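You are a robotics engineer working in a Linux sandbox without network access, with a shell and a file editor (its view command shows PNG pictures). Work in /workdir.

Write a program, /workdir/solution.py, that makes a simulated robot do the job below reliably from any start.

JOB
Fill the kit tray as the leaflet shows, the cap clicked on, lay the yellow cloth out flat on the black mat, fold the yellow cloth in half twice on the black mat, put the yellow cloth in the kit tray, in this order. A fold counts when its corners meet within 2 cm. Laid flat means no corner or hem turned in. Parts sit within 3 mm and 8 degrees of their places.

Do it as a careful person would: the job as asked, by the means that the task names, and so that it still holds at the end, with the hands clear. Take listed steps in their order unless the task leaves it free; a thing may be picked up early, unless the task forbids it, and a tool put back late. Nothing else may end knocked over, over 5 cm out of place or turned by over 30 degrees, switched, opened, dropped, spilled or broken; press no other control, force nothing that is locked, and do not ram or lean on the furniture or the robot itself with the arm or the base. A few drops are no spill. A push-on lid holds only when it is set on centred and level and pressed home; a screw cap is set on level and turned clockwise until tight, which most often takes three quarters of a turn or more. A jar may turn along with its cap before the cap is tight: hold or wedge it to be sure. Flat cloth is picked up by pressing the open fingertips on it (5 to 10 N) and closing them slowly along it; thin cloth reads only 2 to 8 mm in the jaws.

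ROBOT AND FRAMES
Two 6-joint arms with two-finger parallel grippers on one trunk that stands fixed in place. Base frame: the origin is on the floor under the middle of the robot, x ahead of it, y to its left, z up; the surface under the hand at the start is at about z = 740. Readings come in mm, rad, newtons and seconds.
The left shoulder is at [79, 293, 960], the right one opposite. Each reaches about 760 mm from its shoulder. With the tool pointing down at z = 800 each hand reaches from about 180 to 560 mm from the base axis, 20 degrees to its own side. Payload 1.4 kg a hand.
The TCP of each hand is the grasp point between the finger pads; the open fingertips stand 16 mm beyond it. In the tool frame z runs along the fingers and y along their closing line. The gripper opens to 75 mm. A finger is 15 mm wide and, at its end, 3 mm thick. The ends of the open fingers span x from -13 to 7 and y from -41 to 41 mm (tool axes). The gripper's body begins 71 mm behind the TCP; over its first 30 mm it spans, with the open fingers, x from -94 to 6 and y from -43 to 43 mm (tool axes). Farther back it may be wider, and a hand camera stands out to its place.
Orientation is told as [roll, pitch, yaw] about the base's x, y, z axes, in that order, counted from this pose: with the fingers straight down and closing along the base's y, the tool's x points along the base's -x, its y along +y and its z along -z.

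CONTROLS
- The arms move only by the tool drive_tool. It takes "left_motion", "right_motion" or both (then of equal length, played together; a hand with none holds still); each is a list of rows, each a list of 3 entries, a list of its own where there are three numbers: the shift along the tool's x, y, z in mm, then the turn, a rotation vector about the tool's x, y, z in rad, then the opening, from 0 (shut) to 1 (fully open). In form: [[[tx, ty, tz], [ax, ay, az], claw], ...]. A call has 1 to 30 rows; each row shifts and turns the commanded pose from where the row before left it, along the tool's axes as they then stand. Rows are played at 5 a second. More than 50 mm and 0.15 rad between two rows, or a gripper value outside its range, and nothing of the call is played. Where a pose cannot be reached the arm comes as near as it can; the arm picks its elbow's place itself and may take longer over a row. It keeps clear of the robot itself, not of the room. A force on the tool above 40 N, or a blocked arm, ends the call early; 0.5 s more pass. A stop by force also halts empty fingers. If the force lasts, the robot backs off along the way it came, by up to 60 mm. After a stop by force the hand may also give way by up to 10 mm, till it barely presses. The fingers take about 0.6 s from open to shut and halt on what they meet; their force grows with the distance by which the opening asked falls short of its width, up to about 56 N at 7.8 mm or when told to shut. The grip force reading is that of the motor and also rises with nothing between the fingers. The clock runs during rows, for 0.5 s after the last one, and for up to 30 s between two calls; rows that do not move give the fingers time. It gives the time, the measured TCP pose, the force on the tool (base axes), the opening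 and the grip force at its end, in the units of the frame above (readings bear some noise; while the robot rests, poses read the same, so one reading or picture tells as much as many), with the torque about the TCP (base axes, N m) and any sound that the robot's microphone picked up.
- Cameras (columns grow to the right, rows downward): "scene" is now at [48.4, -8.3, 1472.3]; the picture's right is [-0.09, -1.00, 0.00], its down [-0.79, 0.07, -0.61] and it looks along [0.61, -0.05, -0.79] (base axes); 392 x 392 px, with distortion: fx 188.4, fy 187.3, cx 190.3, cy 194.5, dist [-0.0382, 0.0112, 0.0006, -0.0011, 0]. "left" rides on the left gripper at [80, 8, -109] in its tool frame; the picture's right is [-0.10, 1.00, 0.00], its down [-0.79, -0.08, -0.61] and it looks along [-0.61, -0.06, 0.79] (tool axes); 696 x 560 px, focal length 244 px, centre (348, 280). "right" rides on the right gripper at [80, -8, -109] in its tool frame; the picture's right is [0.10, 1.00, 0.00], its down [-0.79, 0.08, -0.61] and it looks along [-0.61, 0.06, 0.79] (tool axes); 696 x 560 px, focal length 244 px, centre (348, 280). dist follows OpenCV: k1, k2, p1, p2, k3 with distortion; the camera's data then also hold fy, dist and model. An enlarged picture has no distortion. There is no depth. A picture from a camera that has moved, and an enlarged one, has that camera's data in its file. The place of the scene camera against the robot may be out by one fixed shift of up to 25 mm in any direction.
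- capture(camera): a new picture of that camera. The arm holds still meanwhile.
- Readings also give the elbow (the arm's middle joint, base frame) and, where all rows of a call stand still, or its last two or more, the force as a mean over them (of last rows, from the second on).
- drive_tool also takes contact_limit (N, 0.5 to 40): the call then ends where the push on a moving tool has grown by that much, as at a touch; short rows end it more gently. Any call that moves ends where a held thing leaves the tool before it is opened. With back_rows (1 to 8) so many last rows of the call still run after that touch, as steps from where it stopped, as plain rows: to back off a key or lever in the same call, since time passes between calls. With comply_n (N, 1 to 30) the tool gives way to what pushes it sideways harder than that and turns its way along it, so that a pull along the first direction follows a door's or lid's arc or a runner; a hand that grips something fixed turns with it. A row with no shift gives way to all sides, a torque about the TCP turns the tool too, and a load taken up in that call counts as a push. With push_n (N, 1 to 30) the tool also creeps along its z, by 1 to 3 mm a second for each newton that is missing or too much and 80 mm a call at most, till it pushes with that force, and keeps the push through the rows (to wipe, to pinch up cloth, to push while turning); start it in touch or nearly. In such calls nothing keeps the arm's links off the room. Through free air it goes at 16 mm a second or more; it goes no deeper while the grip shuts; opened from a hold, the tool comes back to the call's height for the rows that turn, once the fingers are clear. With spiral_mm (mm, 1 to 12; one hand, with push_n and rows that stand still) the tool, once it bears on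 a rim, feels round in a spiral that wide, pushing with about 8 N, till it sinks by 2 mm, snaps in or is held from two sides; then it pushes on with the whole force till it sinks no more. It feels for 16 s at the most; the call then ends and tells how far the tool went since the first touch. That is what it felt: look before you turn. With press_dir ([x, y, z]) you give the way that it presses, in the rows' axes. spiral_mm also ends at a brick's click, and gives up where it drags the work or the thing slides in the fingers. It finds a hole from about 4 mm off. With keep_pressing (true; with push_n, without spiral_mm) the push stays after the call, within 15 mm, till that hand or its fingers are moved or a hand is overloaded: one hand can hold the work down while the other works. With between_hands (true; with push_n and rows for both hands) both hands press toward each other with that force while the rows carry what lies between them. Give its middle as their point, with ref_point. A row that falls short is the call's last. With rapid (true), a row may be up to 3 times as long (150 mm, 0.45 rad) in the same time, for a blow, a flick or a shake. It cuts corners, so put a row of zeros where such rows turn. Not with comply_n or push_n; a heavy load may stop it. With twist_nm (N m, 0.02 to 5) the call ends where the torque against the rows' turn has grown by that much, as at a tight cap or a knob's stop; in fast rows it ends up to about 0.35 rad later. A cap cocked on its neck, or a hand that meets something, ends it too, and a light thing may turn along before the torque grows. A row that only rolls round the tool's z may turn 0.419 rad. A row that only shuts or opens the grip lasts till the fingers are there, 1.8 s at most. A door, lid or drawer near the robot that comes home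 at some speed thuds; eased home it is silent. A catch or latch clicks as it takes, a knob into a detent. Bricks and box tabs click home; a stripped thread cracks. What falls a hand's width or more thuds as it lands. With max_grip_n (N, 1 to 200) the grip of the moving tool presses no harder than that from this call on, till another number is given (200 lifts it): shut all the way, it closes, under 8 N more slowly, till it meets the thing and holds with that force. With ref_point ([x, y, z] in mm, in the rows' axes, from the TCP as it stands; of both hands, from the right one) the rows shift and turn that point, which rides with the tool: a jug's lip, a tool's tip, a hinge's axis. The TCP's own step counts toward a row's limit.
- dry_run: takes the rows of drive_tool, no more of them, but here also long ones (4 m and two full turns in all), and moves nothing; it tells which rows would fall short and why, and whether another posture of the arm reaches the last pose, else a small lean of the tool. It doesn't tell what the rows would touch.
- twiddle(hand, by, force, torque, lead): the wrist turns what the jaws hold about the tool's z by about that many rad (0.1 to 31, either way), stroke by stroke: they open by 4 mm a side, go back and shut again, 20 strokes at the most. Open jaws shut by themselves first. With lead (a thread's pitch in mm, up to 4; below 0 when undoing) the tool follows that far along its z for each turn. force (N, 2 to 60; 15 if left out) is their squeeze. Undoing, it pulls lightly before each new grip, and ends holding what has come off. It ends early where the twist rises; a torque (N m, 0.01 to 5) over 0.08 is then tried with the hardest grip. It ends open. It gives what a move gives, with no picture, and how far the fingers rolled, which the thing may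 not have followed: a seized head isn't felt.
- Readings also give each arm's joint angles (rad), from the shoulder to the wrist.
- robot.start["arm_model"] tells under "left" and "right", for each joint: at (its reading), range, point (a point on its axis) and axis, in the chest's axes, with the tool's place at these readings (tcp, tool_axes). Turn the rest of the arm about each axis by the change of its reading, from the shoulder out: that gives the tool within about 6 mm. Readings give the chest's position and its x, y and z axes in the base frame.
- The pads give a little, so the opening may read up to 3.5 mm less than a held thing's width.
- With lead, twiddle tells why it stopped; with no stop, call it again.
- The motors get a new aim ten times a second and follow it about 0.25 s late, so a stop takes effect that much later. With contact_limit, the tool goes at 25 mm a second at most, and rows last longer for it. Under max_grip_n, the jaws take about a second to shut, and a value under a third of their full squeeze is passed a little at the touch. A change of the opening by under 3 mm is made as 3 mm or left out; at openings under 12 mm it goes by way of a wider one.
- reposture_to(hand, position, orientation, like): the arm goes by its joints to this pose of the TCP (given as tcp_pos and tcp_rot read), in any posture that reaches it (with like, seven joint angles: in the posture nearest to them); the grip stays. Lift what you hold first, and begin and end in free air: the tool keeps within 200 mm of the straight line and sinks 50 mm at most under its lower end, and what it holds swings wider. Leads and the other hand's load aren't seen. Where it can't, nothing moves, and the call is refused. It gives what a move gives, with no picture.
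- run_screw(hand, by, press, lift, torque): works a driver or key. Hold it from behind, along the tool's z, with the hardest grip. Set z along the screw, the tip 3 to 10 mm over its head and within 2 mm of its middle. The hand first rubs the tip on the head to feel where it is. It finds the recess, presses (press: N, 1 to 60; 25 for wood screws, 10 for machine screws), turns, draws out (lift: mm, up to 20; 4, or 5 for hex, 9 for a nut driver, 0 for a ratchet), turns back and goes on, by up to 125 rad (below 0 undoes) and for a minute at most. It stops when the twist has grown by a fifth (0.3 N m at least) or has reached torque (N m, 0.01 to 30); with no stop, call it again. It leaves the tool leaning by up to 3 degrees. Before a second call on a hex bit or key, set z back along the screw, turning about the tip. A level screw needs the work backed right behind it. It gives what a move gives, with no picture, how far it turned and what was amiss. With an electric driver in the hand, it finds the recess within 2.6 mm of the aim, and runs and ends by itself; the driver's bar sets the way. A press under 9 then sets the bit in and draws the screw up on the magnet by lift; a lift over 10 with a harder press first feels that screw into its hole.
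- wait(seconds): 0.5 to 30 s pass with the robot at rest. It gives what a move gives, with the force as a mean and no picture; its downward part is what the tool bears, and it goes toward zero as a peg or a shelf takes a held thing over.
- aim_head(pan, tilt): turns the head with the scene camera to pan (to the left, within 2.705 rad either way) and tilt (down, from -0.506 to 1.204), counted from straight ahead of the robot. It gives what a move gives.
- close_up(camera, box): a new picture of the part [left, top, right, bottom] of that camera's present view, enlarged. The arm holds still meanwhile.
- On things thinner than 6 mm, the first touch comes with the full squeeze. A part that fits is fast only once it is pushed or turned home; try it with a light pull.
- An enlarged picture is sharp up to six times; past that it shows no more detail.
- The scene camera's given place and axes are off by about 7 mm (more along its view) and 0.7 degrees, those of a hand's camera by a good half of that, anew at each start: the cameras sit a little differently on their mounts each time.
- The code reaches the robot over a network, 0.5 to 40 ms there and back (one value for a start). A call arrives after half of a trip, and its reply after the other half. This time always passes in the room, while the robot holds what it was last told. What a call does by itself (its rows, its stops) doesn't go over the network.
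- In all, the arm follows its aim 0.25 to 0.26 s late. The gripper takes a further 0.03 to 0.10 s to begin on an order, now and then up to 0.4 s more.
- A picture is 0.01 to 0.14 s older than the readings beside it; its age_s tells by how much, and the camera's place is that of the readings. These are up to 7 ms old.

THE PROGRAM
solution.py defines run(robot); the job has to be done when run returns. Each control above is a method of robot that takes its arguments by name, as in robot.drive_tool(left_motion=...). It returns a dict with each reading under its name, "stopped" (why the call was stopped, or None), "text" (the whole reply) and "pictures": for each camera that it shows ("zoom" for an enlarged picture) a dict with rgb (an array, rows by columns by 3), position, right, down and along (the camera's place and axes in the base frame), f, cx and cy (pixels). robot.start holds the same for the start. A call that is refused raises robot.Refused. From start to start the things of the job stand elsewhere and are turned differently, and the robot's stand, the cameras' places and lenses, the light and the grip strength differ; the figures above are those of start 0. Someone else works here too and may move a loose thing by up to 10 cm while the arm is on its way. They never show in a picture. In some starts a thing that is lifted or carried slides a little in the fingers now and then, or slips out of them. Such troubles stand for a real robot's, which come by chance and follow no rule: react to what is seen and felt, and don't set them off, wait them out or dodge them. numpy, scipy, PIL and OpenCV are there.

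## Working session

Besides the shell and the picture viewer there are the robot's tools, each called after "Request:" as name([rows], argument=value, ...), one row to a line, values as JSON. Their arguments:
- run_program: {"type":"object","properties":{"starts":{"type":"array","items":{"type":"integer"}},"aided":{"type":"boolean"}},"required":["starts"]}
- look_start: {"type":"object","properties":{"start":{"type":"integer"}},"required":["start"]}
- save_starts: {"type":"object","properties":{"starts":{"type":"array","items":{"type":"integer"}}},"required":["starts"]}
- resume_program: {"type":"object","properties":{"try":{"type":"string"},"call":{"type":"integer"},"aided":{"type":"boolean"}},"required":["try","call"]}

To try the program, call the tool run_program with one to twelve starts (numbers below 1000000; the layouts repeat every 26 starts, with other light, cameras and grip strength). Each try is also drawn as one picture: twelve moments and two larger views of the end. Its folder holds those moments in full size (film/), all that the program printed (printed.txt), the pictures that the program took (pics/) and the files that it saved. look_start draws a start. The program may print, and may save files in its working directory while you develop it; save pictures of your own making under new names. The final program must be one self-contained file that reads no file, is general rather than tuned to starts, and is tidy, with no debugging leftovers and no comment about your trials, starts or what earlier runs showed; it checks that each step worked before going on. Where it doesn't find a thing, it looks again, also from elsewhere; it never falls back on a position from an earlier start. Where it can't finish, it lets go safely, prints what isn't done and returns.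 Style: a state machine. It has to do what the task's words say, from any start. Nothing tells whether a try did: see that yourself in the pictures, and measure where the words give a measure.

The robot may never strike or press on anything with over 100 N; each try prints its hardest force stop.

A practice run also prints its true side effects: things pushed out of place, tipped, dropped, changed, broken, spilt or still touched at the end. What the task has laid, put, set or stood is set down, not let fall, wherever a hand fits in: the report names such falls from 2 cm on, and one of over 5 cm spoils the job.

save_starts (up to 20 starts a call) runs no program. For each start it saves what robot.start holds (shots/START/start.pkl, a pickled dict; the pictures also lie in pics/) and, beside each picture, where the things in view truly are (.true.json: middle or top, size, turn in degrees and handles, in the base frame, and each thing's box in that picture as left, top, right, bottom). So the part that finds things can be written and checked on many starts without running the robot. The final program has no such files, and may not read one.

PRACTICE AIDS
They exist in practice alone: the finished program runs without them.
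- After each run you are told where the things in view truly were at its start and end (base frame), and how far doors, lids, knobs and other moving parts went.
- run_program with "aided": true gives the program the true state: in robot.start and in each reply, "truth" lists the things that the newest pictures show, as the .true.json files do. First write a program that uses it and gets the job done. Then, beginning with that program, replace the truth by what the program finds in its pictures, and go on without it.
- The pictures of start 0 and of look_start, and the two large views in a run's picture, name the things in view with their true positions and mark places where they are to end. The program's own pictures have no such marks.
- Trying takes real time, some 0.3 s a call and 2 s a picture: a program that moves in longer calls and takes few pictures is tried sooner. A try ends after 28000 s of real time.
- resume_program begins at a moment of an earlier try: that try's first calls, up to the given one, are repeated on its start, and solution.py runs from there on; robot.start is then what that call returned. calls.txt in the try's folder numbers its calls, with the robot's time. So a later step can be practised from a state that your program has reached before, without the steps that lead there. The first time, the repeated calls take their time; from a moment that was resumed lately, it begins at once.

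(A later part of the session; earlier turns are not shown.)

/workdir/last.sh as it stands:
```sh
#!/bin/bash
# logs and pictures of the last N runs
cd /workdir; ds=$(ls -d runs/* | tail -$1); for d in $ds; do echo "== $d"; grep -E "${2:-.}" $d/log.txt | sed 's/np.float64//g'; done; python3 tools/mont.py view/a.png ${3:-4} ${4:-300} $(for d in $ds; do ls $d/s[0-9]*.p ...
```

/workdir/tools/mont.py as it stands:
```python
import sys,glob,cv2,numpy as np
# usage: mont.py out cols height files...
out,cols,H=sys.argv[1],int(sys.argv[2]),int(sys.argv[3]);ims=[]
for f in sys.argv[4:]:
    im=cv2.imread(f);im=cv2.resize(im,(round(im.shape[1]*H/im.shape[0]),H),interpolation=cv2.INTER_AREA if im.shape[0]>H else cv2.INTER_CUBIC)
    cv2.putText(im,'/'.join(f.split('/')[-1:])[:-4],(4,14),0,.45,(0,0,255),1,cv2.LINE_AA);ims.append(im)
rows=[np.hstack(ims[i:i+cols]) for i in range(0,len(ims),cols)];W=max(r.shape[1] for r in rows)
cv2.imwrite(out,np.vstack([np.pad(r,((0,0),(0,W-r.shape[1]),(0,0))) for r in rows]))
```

```bash
cd /workdir; ./last.sh 2 "^(PAR|pin|plan|gap|in|slid|grip|  corn|over|pad|   rel|CRASH|<run)" 4 400 | cut -c1-200; grep -c stopped runs/10[34]*/spy.txt
```

```text
== runs/103_start14
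PARAMS f='fold2', hems=((2,3),)
   rel [(3, -126, 13), (-5, -124, 9), (6, 126, 1), (-4, 124, 14)] near [ 9.  9. 17. 17.] max 251.0
pin 65.0 [ 0.1  -0.56 -0.83]
plan right (2, 3) [0.7 0.9] [0.7 0.9] [0.8 0.1] 0.13
in [[471, -237, 753], [463, -235, 750], [474, 13, 741], [464, 11, 754]] top 759.0 open 0.5
slid [[472, -232, 762], [465, -229, 759], [474, 13, 741], [464, 11, 754]] top 768.0 open 0.49
gap 2.9
gripped [[463, -236, 757], [460, -234, 756], [474, 13, 741], [464, 11, 754]] top 772.0 open 0.49
  corners from tip [[-16.0, 8.0], [-14.0, 5.0]] tip off [1.63 0.24]
over [[463, 17, 761], [465, 18, 763], [472, 18, 741], [462, 11, 754]] top 787.0 open 0.26
   rel [(1, 3, 21), (2, 1, 23), (2, -6, 1), (-5, 3, 14)] near [ 3.  3. 18.  9.] max 23.0
pad [[464, 20, 762], [469, 16, 756], [472, 19, 741], [462, 14, 754]] top 770.0 open 0.27
   rel [(-3, 3, 22), (2, -1, 16), (5, 2, 1), (-5, -3, 14)] near [ 9.  8. 16.  8.] max 22.0
== runs/104_start14
PARAMS f='fold2', hems=((2,3),), al=(1.0, .9)
   rel [(3, -126, 13), (-5, -124, 9), (6, 126, 1), (-4, 124, 14)] near [ 9.  9. 17. 17.] max 251.0
pin 65.0 [ 0.1  -0.56 -0.83]
plan right (2, 3) [0.7 0.9] [1.  0.9] [0.8 0.1] 0.13
in [[471, -238, 753], [463, -235, 749], [474, 13, 741], [464, 11, 754]] top 760.0 open 0.5
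slid [[473, -231, 764], [468, -228, 760], [474, 13, 741], [464, 11, 754]] top 766.0 open 0.5
gap 2.5
gripped [[468, -235, 759], [467, -233, 757], [474, 13, 741], [464, 11, 754]] top 767.0 open 0.5
  corners from tip [[-14.0, 11.0], [-12.0, 10.0]] tip off [0.67 2.04]
CRASH h('  turn'); log('  slid', ((C[mv[2:], :2].mean(0) - K) @ F.T).round())
<run_path>.Trouble: the right hand cannot reach [449.   3. 776.]
runs/103_start14/spy.txt:0
runs/104_start14/spy.txt:0
```

View /workdir/view/a.png

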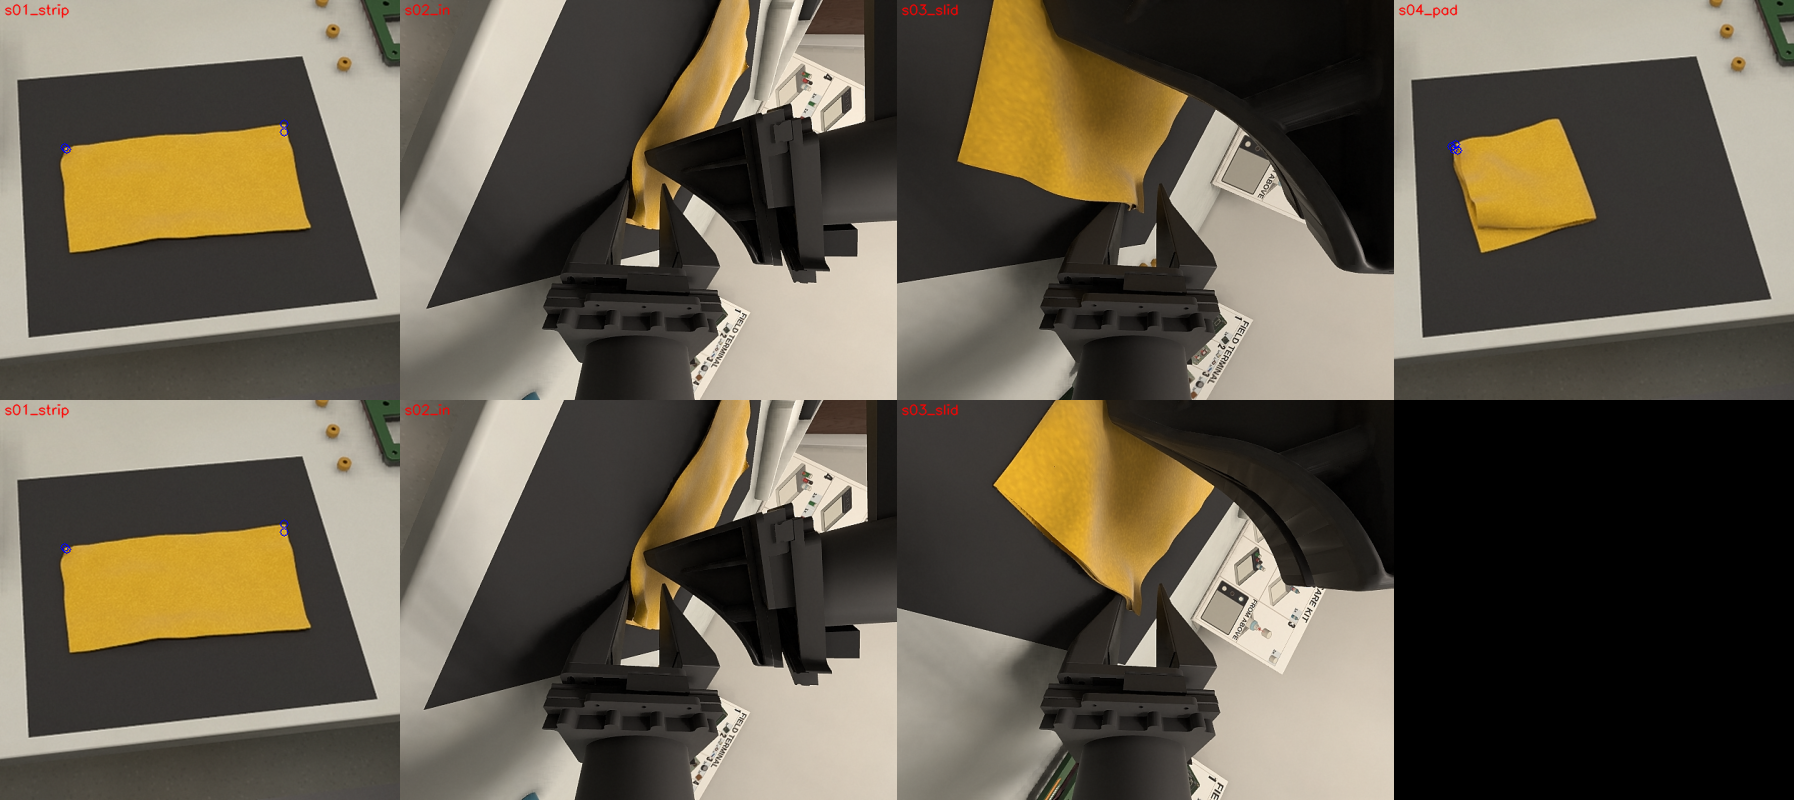

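```bash
cd /workdir; wc -l src/*.py dev/*.py; cat src/00_head.py src/62_folding.py; cat dev/c7.py; cat dev/queue.txt
```

```text
    24 src/00_head.py
   246 src/10_geometry.py
   266 src/20_arm.py
   333 src/30_rig.py
   101 src/55_cloth_sight.py
   222 src/60_cloth_moves.py
   245 src/62_folding.py
    27 dev/c0.py
    15 dev/c1.py
     3 dev/c2.py
    35 dev/c3.py
    75 dev/c4.py
   167 dev/c5.py
    77 dev/c6.py
    29 dev/c7.py
    26 dev/cal.py
    79 dev/core0.py
    46 dev/dbg.py
    12 dev/e1.py
    16 dev/e2.py
  2044 total
"""Pack the screen care kit: parts into the foam, cap on, cloth flat, folded twice, into the tray.

Lengths are in mm and angles in rad. The world frame is the base frame as the scene camera first
sees the mat in it; both arms and all cameras are calibrated against the mat's edges.
"""
import itertools

import cv2
import numpy as np
from scipy import ndimage, optimize
from scipy.spatial.transform import Rotation

HANDS = ("left", "right")
TABLE_Z = 740.0
UP = np.array([0.0, 0.0, 1.0])
TOOL_DOWN = np.diag([-1.0, 1.0, -1.0])
FULL_GAP = 75.0
TIP = 16.0                                  # the fingertips stand this far beyond the TCP
MAT_HALF = np.array([155.0, 175.0])         # along the bench's depth and width


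class Trouble(Exception):
    """A step could not be done."""



# ---------------------------------------------------------------- gripping folded cloth by its faces

JAW_GAP = 28.0
CORNER_BITE = np.array([20.0, 20.0])        # the lower fingertip's aim, from the open edge and from the loose corners' side


def jaw_axes(way, tilt, branch):
    """Axes of a hand whose fingers lean towards the heading way, one finger above the other."""
    return hand_axes(way + branch * np.pi / 2, tilt, way)


def jaw_tcp(xy, height, axes, gap=JAW_GAP):
    """The TCP that puts the tip of the lower finger at this place."""
    return tcp_for(at(xy, height), axes) + axes[..., 1] * np.sign(axes[..., 2:, 1]) * (gap / 2 + 3)


def jaw_tip(arm):
    position, axes = arm.pose
    return position - jaw_tcp([0, 0], -TABLE_Z, axes, arm.gap)


class Hem:
    """An open edge of folded cloth, from the end of the fold to the loose corners; width is the cloth's, across it.

    A finger that has slipped under the fold can run along it and so get under all layers at the corners."""

    def __init__(self, folded, loose, inward, width):
        self.folded, self.loose, self.inward, self.width = folded, loose, inward, width
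        self.sense = np.sign(cross2(inward, loose - folded))
        self.along = left_of(inward) * self.sense
        self.door = folded + inward * 22
        self.corner = loose + inward * CORNER_BITE[0] - self.along * CORNER_BITE[1]

    def way(self, angle):
        """The heading that is turned by this angle from along the hem towards the cloth."""
        return heading(self.along) - self.sense * angle


def hem_of(corners, folded, loose):
    """The hem between two of a four-sided cloth's corners."""
    across = corners[(2 * folded - loose) % 4] - corners[folded], corners[(2 * loose - folded) % 4] - corners[loose]
    return Hem(corners[folded], corners[loose], unit(across[0] + across[1]), norm(across[1]))


class Slip:
    """How one hand gets to grip a hem's loose corners while the other pins the cloth down."""

    def __init__(self, arm, hem, branch, entry, grip, cost):
        self.arm, self.hem, self.branch, self.entry, self.grip, self.cost = arm, hem, branch, entry, grip, cost
        self.pin = self.landing = None

    def axes(self, share):
        angle, tilt = self.entry + (self.grip - self.entry) * share
        return jaw_axes(self.hem.way(angle), tilt, self.branch)

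    def doorstep(self, depth):
        return self.hem.door + towards(self.hem.way(self.entry[0])) * depth

    def turned(self, turn, tilt, twist=0.0):
        """The hand's axes when the gripped corners have been turned over, like a page, by this angle."""
        way = self.hem.way(self.grip[0])
        bend = (np.pi / 2 - tilt) * np.cos(turn)
        return (rot_z(twist) @ rot(np.r_[left_of(self.hem.inward), 0] * turn) @ rot(np.r_[left_of(towards(way)), 0] * bend)
                @ jaw_axes(way, np.pi / 2, self.branch))

    def page_poses(self, start, end, height=112.0):
        """The hand's poses for taking the gripped corners in an arc from start to end."""
        poses = []
        for turn in np.linspace(0, np.pi, 11)[1:]:
            share = (1 - np.cos(turn)) / 2
            axes = self.turned(turn, self.grip[1] if turn < np.pi / 2 else self.landing[0], self.landing[1] * share)
            tip = at(start + (end - start) * share, 14 + (height - 14) * np.sin(turn))
            poses.append((tip - axes @ [-3.0, 0.0, TIP], axes))
        return poses


class FoldHands(ClothHands):
    """Grips the loose corners of folded cloth between the flats of the fingers, which leaves no crease."""

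    def cheapest(self, arm, axes, cost, stations):
        """The index of the cheapest axes that allow the lower fingertip at each (xy, height, gap), or None."""
        good = np.all([self.rig.allows(arm, jaw_tcp(xy, height, axes, gap), axes, 0.13, 8, skim=14)
                       for xy, height, gap in stations], 0)
        return np.flatnonzero(good)[cost[good].argmin()] if good.any() else None

    def slip_plan(self, arm, hem, branch, turning=False):
        angle, tilt = grid(np.arange(0.5, 1.01, 0.1), [0.85, 0.9])
        cost = 3 * (angle - 0.7) ** 2 + 2 * (0.9 - tilt)
        before = hem.door - towards(hem.way(angle)) * 15
        i = self.cheapest(arm, jaw_axes(hem.way(angle), tilt, branch), cost,
                          [(before, 0, JAW_GAP), (before, 50, JAW_GAP), (hem.door + hem.along * 12, 0, JAW_GAP)])
        if i is None:
            return None
        entry, entry_cost = np.array([angle[i], tilt[i]]), cost[i]
        angle, tilt = grid(np.arange(0.6, 1.11, 0.1), [0.7, 0.8, 0.9])
        cost = entry_cost + 2 * (angle - 0.85) ** 2 + (0.9 - tilt)
        plans = []
        for _ in range(3 if turning else 1):
            i = self.cheapest(arm, jaw_axes(hem.way(angle), tilt, branch), cost,
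                              [(hem.corner, 0, JAW_GAP), (hem.corner, 5, 3), (hem.corner, 50, 3)])
            if i is None or cost[i] == np.inf:
                break
            plan = Slip(arm, hem, branch, entry, np.array([angle[i], tilt[i]]), cost[i])
            if not turning or self.plan_landing(plan):
                plans.append(plan)
            cost = np.where(angle < angle[i], cost, np.inf)
        return min(plans, key=lambda plan: plan.cost, default=None)

    def plan_landing(self, plan):
        hem = plan.hem
        end = hem.corner + hem.inward * (hem.width - 2 * CORNER_BITE[0])
        tilt, twist = grid(np.arange(0.4, 0.91, 0.1), np.arange(-3, 4) * 0.1)
        cost = 0.6 * np.abs(0.8 - tilt) + 8 * twist ** 2
        way = hem.way(-plan.grip[0]) + twist
        out = end + hem.inward * 22 - towards(way) * 8
        i = self.cheapest(plan.arm, jaw_axes(way, tilt, -plan.branch), cost,
                          [(end + hem.inward * 10, 10, 3), (end, 45, 3), (out, 10, 25), (out, 40, 25)])
        if i is None:
            return False
        plan.landing, plan.cost = (tilt[i], twist[i]), plan.cost + cost[i]
        positions, axes = map(np.array, zip(*plan.page_poses(hem.corner, end)))
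        return self.rig.allows(plan.arm, positions, axes, 0.1, 8, skim=14).all()

    def plan_pin(self, plan):
        """Find where and how the other hand can press the cloth down, close to the fold's end; True if it can."""
        rig, hem, arm, other = self.rig, plan.hem, plan.arm, self.rig.other(plan.arm)
        stations = [(plan.doorstep(-20), 50, 0), (plan.doorstep(14), 0, 0)]
        stations += [(hem.corner - hem.along * back, 0, 1) for back in (60, 30, 0)]
        passing = [arm.balls(arm.rough_joints(jaw_tcp(xy, height, plan.axes(share)), plan.axes(share))[0], JAW_GAP)
                   for xy, height, share in stations]
        passing = np.vstack([centres for centres, _ in passing]), np.hstack([radii for _, radii in passing])
        hand = other.hand_balls(0)
        for depth in self.DEPTHS:
            xy = hem.folded + hem.inward * depth + hem.along * 16
            out = heading(xy - other.base)
            swing, tilt, lean = grid(np.arange(-4, 5) * 0.4, np.arange(0, 0.91, 0.15), np.arange(-3, 4) * 0.4)
            axes = hand_axes(out + swing, tilt, out + lean)
            good = np.all([rig.allows(other, tcp_for(at(xy, h), axes), axes, skim=8) for h in (0, 62)], 0)
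            joints = other.rough_joints(tcp_for(at(xy), axes), axes)[0]
            centres = tcp_for(at(xy), axes)[:, None] + hand[:, :3] @ np.swapaxes(axes, -1, -2)
            good &= (norm(centres[:, :, None] - passing[0]) - hand[:, 3:] - passing[1]).min((1, 2)) > 10
            for i in sorted(np.flatnonzero(good), key=(tilt + 0.1 * swing ** 2).__getitem__)[:25]:
                if ball_gap(other.balls(joints[i], 0), passing) > 10:
                    plan.pin, plan.cost = (xy, axes[i]), plan.cost + (depth - 65) / 60
                    return True
        return False

    DEPTHS = (65, 75, 85, 100)

    def best_slip(self, corners, hems, arms, turning):
        """The cheapest way to grip the loose corners by one of the hems (pairs of corner numbers), or None."""
        plans = []
        for (folded, loose), arm in itertools.product(hems, arms):
            hem = hem_of(corners, folded, loose)
            for branch in (hem.sense,) if turning else (1, -1):
                plan = self.slip_plan(arm, hem, branch, turning)
                if plan is not None:
                    plan.ends = (folded, loose)
                    plans.append(plan)
        return next((plan for plan in sorted(plans, key=lambda plan: plan.cost) if self.plan_pin(plan)), None)

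    def places(self, frame, half, turns):
        """(Effort, frame) for the places on the mat that a cloth of this half size could take, nearest first."""
        mat, places = self.rig.mat, []
        for x, y, turn in zip(*grid(np.arange(-90, 91, 15), np.arange(-105, 106, 15), turns)):
            place = Frame(mat.world([x, y]), frame.yaw + turn)
            if (np.abs(mat.local(place.world(box_corners(half)))) < MAT_HALF - 5).all():
                places.append((norm(place.xy - frame.xy) / 200 + 0.6 * abs(turn), place))
        return sorted(places, key=lambda place: place[0])

    def shift_plan(self, start, end, grips):
        """Tracks and axes for sliding the cloth from one frame to another by fingertips at {arm: point in it}."""
        turn = wrap(end.yaw - start.yaw)
        shares = np.linspace(0, 1, int(max(abs(turn) / 0.09, norm(end.xy - start.xy) / 12)) + 2)
        frames = [Frame(start.xy + (end.xy - start.xy) * share, start.yaw + turn * share) for share in shares]
        tracks = {arm: np.array([frame.world(point) for frame in frames]) for arm, point in grips.items()}
        plan = self.shove_plan(tracks, turn)
        return plan and (tracks, plan[1])

    def skim(self, arm, stations, rows):
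        """Take the lower fingertip through (xy, height, axes), a few at a time, holding it to its line.

        A fingertip that touches the mat digs in, so it is raised a little whenever it does."""
        lead, first, raised = np.zeros(3), 0, 0.0
        while first < len(stations):
            part = stations[first:first + rows]
            path = self.rig.joint_path(arm, [(jaw_tcp(xy, height + raised, axes) + lead, axes) for xy, height, axes in part])
            if self.rig.play({arm: path}, contact_limit=16):
                lead = lead + np.clip(0.6 * (at(part[-1][0], part[-1][1] + raised) - jaw_tip(arm)), -1.5, 1.5)
                first, raised = first + rows, raised + 0.7 * (arm.force[2] > 8)
            else:
                raised += 1.0
                self.rig.shift(arm, UP * 2)
            if raised > 4:
                raise Trouble("a finger stuck on the mat")

    def slip(self, plan, clearance=2.5):
        """Grip the hem's loose corners; gives the jaws' gap."""
        rig, arm, hem = self.rig, plan.arm, plan.hem
        other, (spot, upright) = rig.other(arm), plan.pin
        self.approach({other: spot}, {other: (0, 0, upright)}, 0)
        self.hover({other: spot}, 25)
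        rig.settle(other, within=3)
        self.hover({other: spot}, 4, step=7)
        self.slide({other: (spot, spot)}, 6, rows=2)

        axes, outside, inside = plan.axes(0), plan.doorstep(-20), plan.doorstep(14)
        above, near, touch = rig.joint_path(arm, [(jaw_tcp(outside, height, axes), axes) for height in (50, 12, 0)])
        rig.swing({arm: above}, claws={arm: JAW_GAP / FULL_GAP})
        rig.play({arm: [(above + near) / 2, near]})
        rig.settle(arm)
        rig.play({arm: [(near + touch) / 2, touch] + [touch + arm.give(touch, -UP * 5)] * 2})
        floor = jaw_tip(arm)[2] - TABLE_Z
        heights = floor + clearance + np.array([2.5, 2, 1, 0.5, 0, 0, 0, 0, 0, 0.5, 1, 1])
        self.skim(arm, [(xy, height, axes) for xy, height in zip(np.linspace(outside, inside, 12), heights)], 2)
        SPY('in')
        drift = hem.inward * ((hem.corner - inside) @ hem.inward)
        self.skim(arm, [(inside + (hem.corner - inside - drift) * share + drift * min(3 * share, 1), floor + 3.5,
                         plan.axes(min(3 * share, 1))) for share in np.linspace(0, 1, 13)[1:]], 4)
        SPY('slid')
        axes, gaps = plan.axes(1), np.r_[np.linspace(JAW_GAP, 3, 6), 3, 3]
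        shutting = rig.joint_path(arm, [(jaw_tcp(hem.corner, floor + 4, axes, gap), axes) for gap in gaps])
        rig.play({arm: shutting}, {arm: (gaps - 3) / FULL_GAP})
        self.hover({other: spot}, 6)
        self.hover({other: spot}, 60)
        rig.park(other)
        return arm.gap

    def slip_out(self, arm, outward):
        """Open the jaws and draw the lower finger out from under the cloth."""
        position, axes = arm.goal
        position = position + axes[:, 1] * np.sign(axes[2, 1]) * 10
        self.rig.line(arm, (position, axes), claw=25 / FULL_GAP, step=4)
        position = position + np.r_[outward * 22 - unit(axes[:2, 2]) * 8, 3]
        self.rig.line(arm, (position, axes), (position + UP * 30, axes), step=8)

    def turn_page(self, plan, short=0.0):
        """Lay the gripped corners on those at the cloth's other end."""
        hem = plan.hem
        end = hem.corner + hem.inward * (hem.width - 2 * CORNER_BITE[0] - short)
        self.rig.line(plan.arm, *plan.page_poses(hem.corner, end))
        self.rig.settle(plan.arm)
        self.slip_out(plan.arm, hem.inward)
def register(x):
    rig = x.rig; M = rig.mat; t = thing(x.T, 'kit tray'); c = x.W(t['centre'])[:2] if t else M.world([131, 328])
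    rig.obstacles['tray'] = (Frame(c, M.yaw), np.array([95, 125.]), 30); x.tray = Frame(c, M.yaw)
def sheet(x, yaw, name, h=3):
    rig = x.rig; v = rig.scene_view(at(rig.mat.world(box_corners(MAT_HALF + 10)))); S = Sheet(cloth_outline(v, h), yaw); C = x.cloth(name)
    x.n += 1; im = v.rgb[..., ::-1].astype(np.uint8).copy()
    for c in C: cv2.circle(im, tuple(int(k) for k in v.project(c)), 4, (255, 0, 0), 1)
    cv2.imwrite(f's{x.n:02d}_{name}.png', im); log('  S', S.corners.round().tolist(), S.sides.round(), 'call', x.robot.n); mism(x, C, towards(yaw)); return S
def fold2(x, short=0, height=112, hems=((1, 0), (2, 3)), cl=2.2, al=None, dep=None):
    rig = x.rig; H = x.H = FoldHands(rig); l, r = rig.arms; register(x); S = sheet(x, 0, 'strip')
    if dep: H.DEPTHS = dep
    plan = H.best_slip(S.corners, hems, rig.arms, True)
    if plan is None or plan.cost > .9:
        best = (9, None)
        for effort, place in H.places(S.frame, S.half, np.arange(-6, 7) * .15):
            if effort > best[0]: break
            p = H.best_slip(place.world(box_corners(S.half)), hems, rig.arms, True)
            sh = p and effort + 2 * p.cost < best[0] and H.shift_plan(S.frame, place, {l: [0, 95], r: [0, -95]})
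            if sh: best = (effort + 2 * p.cost, place, sh, p.cost)
        log('place', best[0], best[1].xy, best[1].yaw, best[3]); H.shove(*best[2]); rig.park(l, r); S = sheet(x, best[1].yaw, 'shoved')
        plan = H.best_slip(S.corners, hems, rig.arms, True)
    if al: plan.grip = np.array(al); H.plan_landing(plan); H.plan_pin(plan)
    global SPY; SPY = lambda n: (x.cloth(n), x.hsnap(plan.arm, n)); log('pin', ((plan.pin[0] - plan.hem.folded) @ plan.hem.inward).round(), plan.pin[1][:, 2])
    log('plan', plan.arm.name, plan.ends, plan.entry, plan.grip, np.array(plan.landing), round(plan.cost, 2)); a = plan.arm; hem = plan.hem
    log('gap', H.slip(plan, cl)); C = x.cloth('gripped'); mv = np.argsort((C[:, :2] - hem.loose) @ hem.inward); F = np.array([hem.inward, hem.along]); log('  corners from tip', ((C[mv[:2], :2] - jaw_tip(a)[:2]) @ F.T).round().tolist(), 'tip off', (jaw_tip(a)[:2] - hem.corner) @ F.T)
    end = hem.corner + hem.inward * (hem.width - 2 * CORNER_BITE[0] - short); poses = plan.page_poses(hem.corner, end, height); K = C[mv[2:], :2].mean(0)
    for part in (poses[:5], poses[5:8], poses[8:]):
        rig.line(a, *part); C = x.cloth('  turn'); log('  slid', ((C[mv[2:], :2].mean(0) - K) @ F.T).round())
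    rig.settle(a); mism(x, x.cloth('over'), hem.inward); H.slip_out(a, hem.inward); rig.park(a); S = sheet(x, S.frame.yaw, 'pad', 5); return S, plan
```

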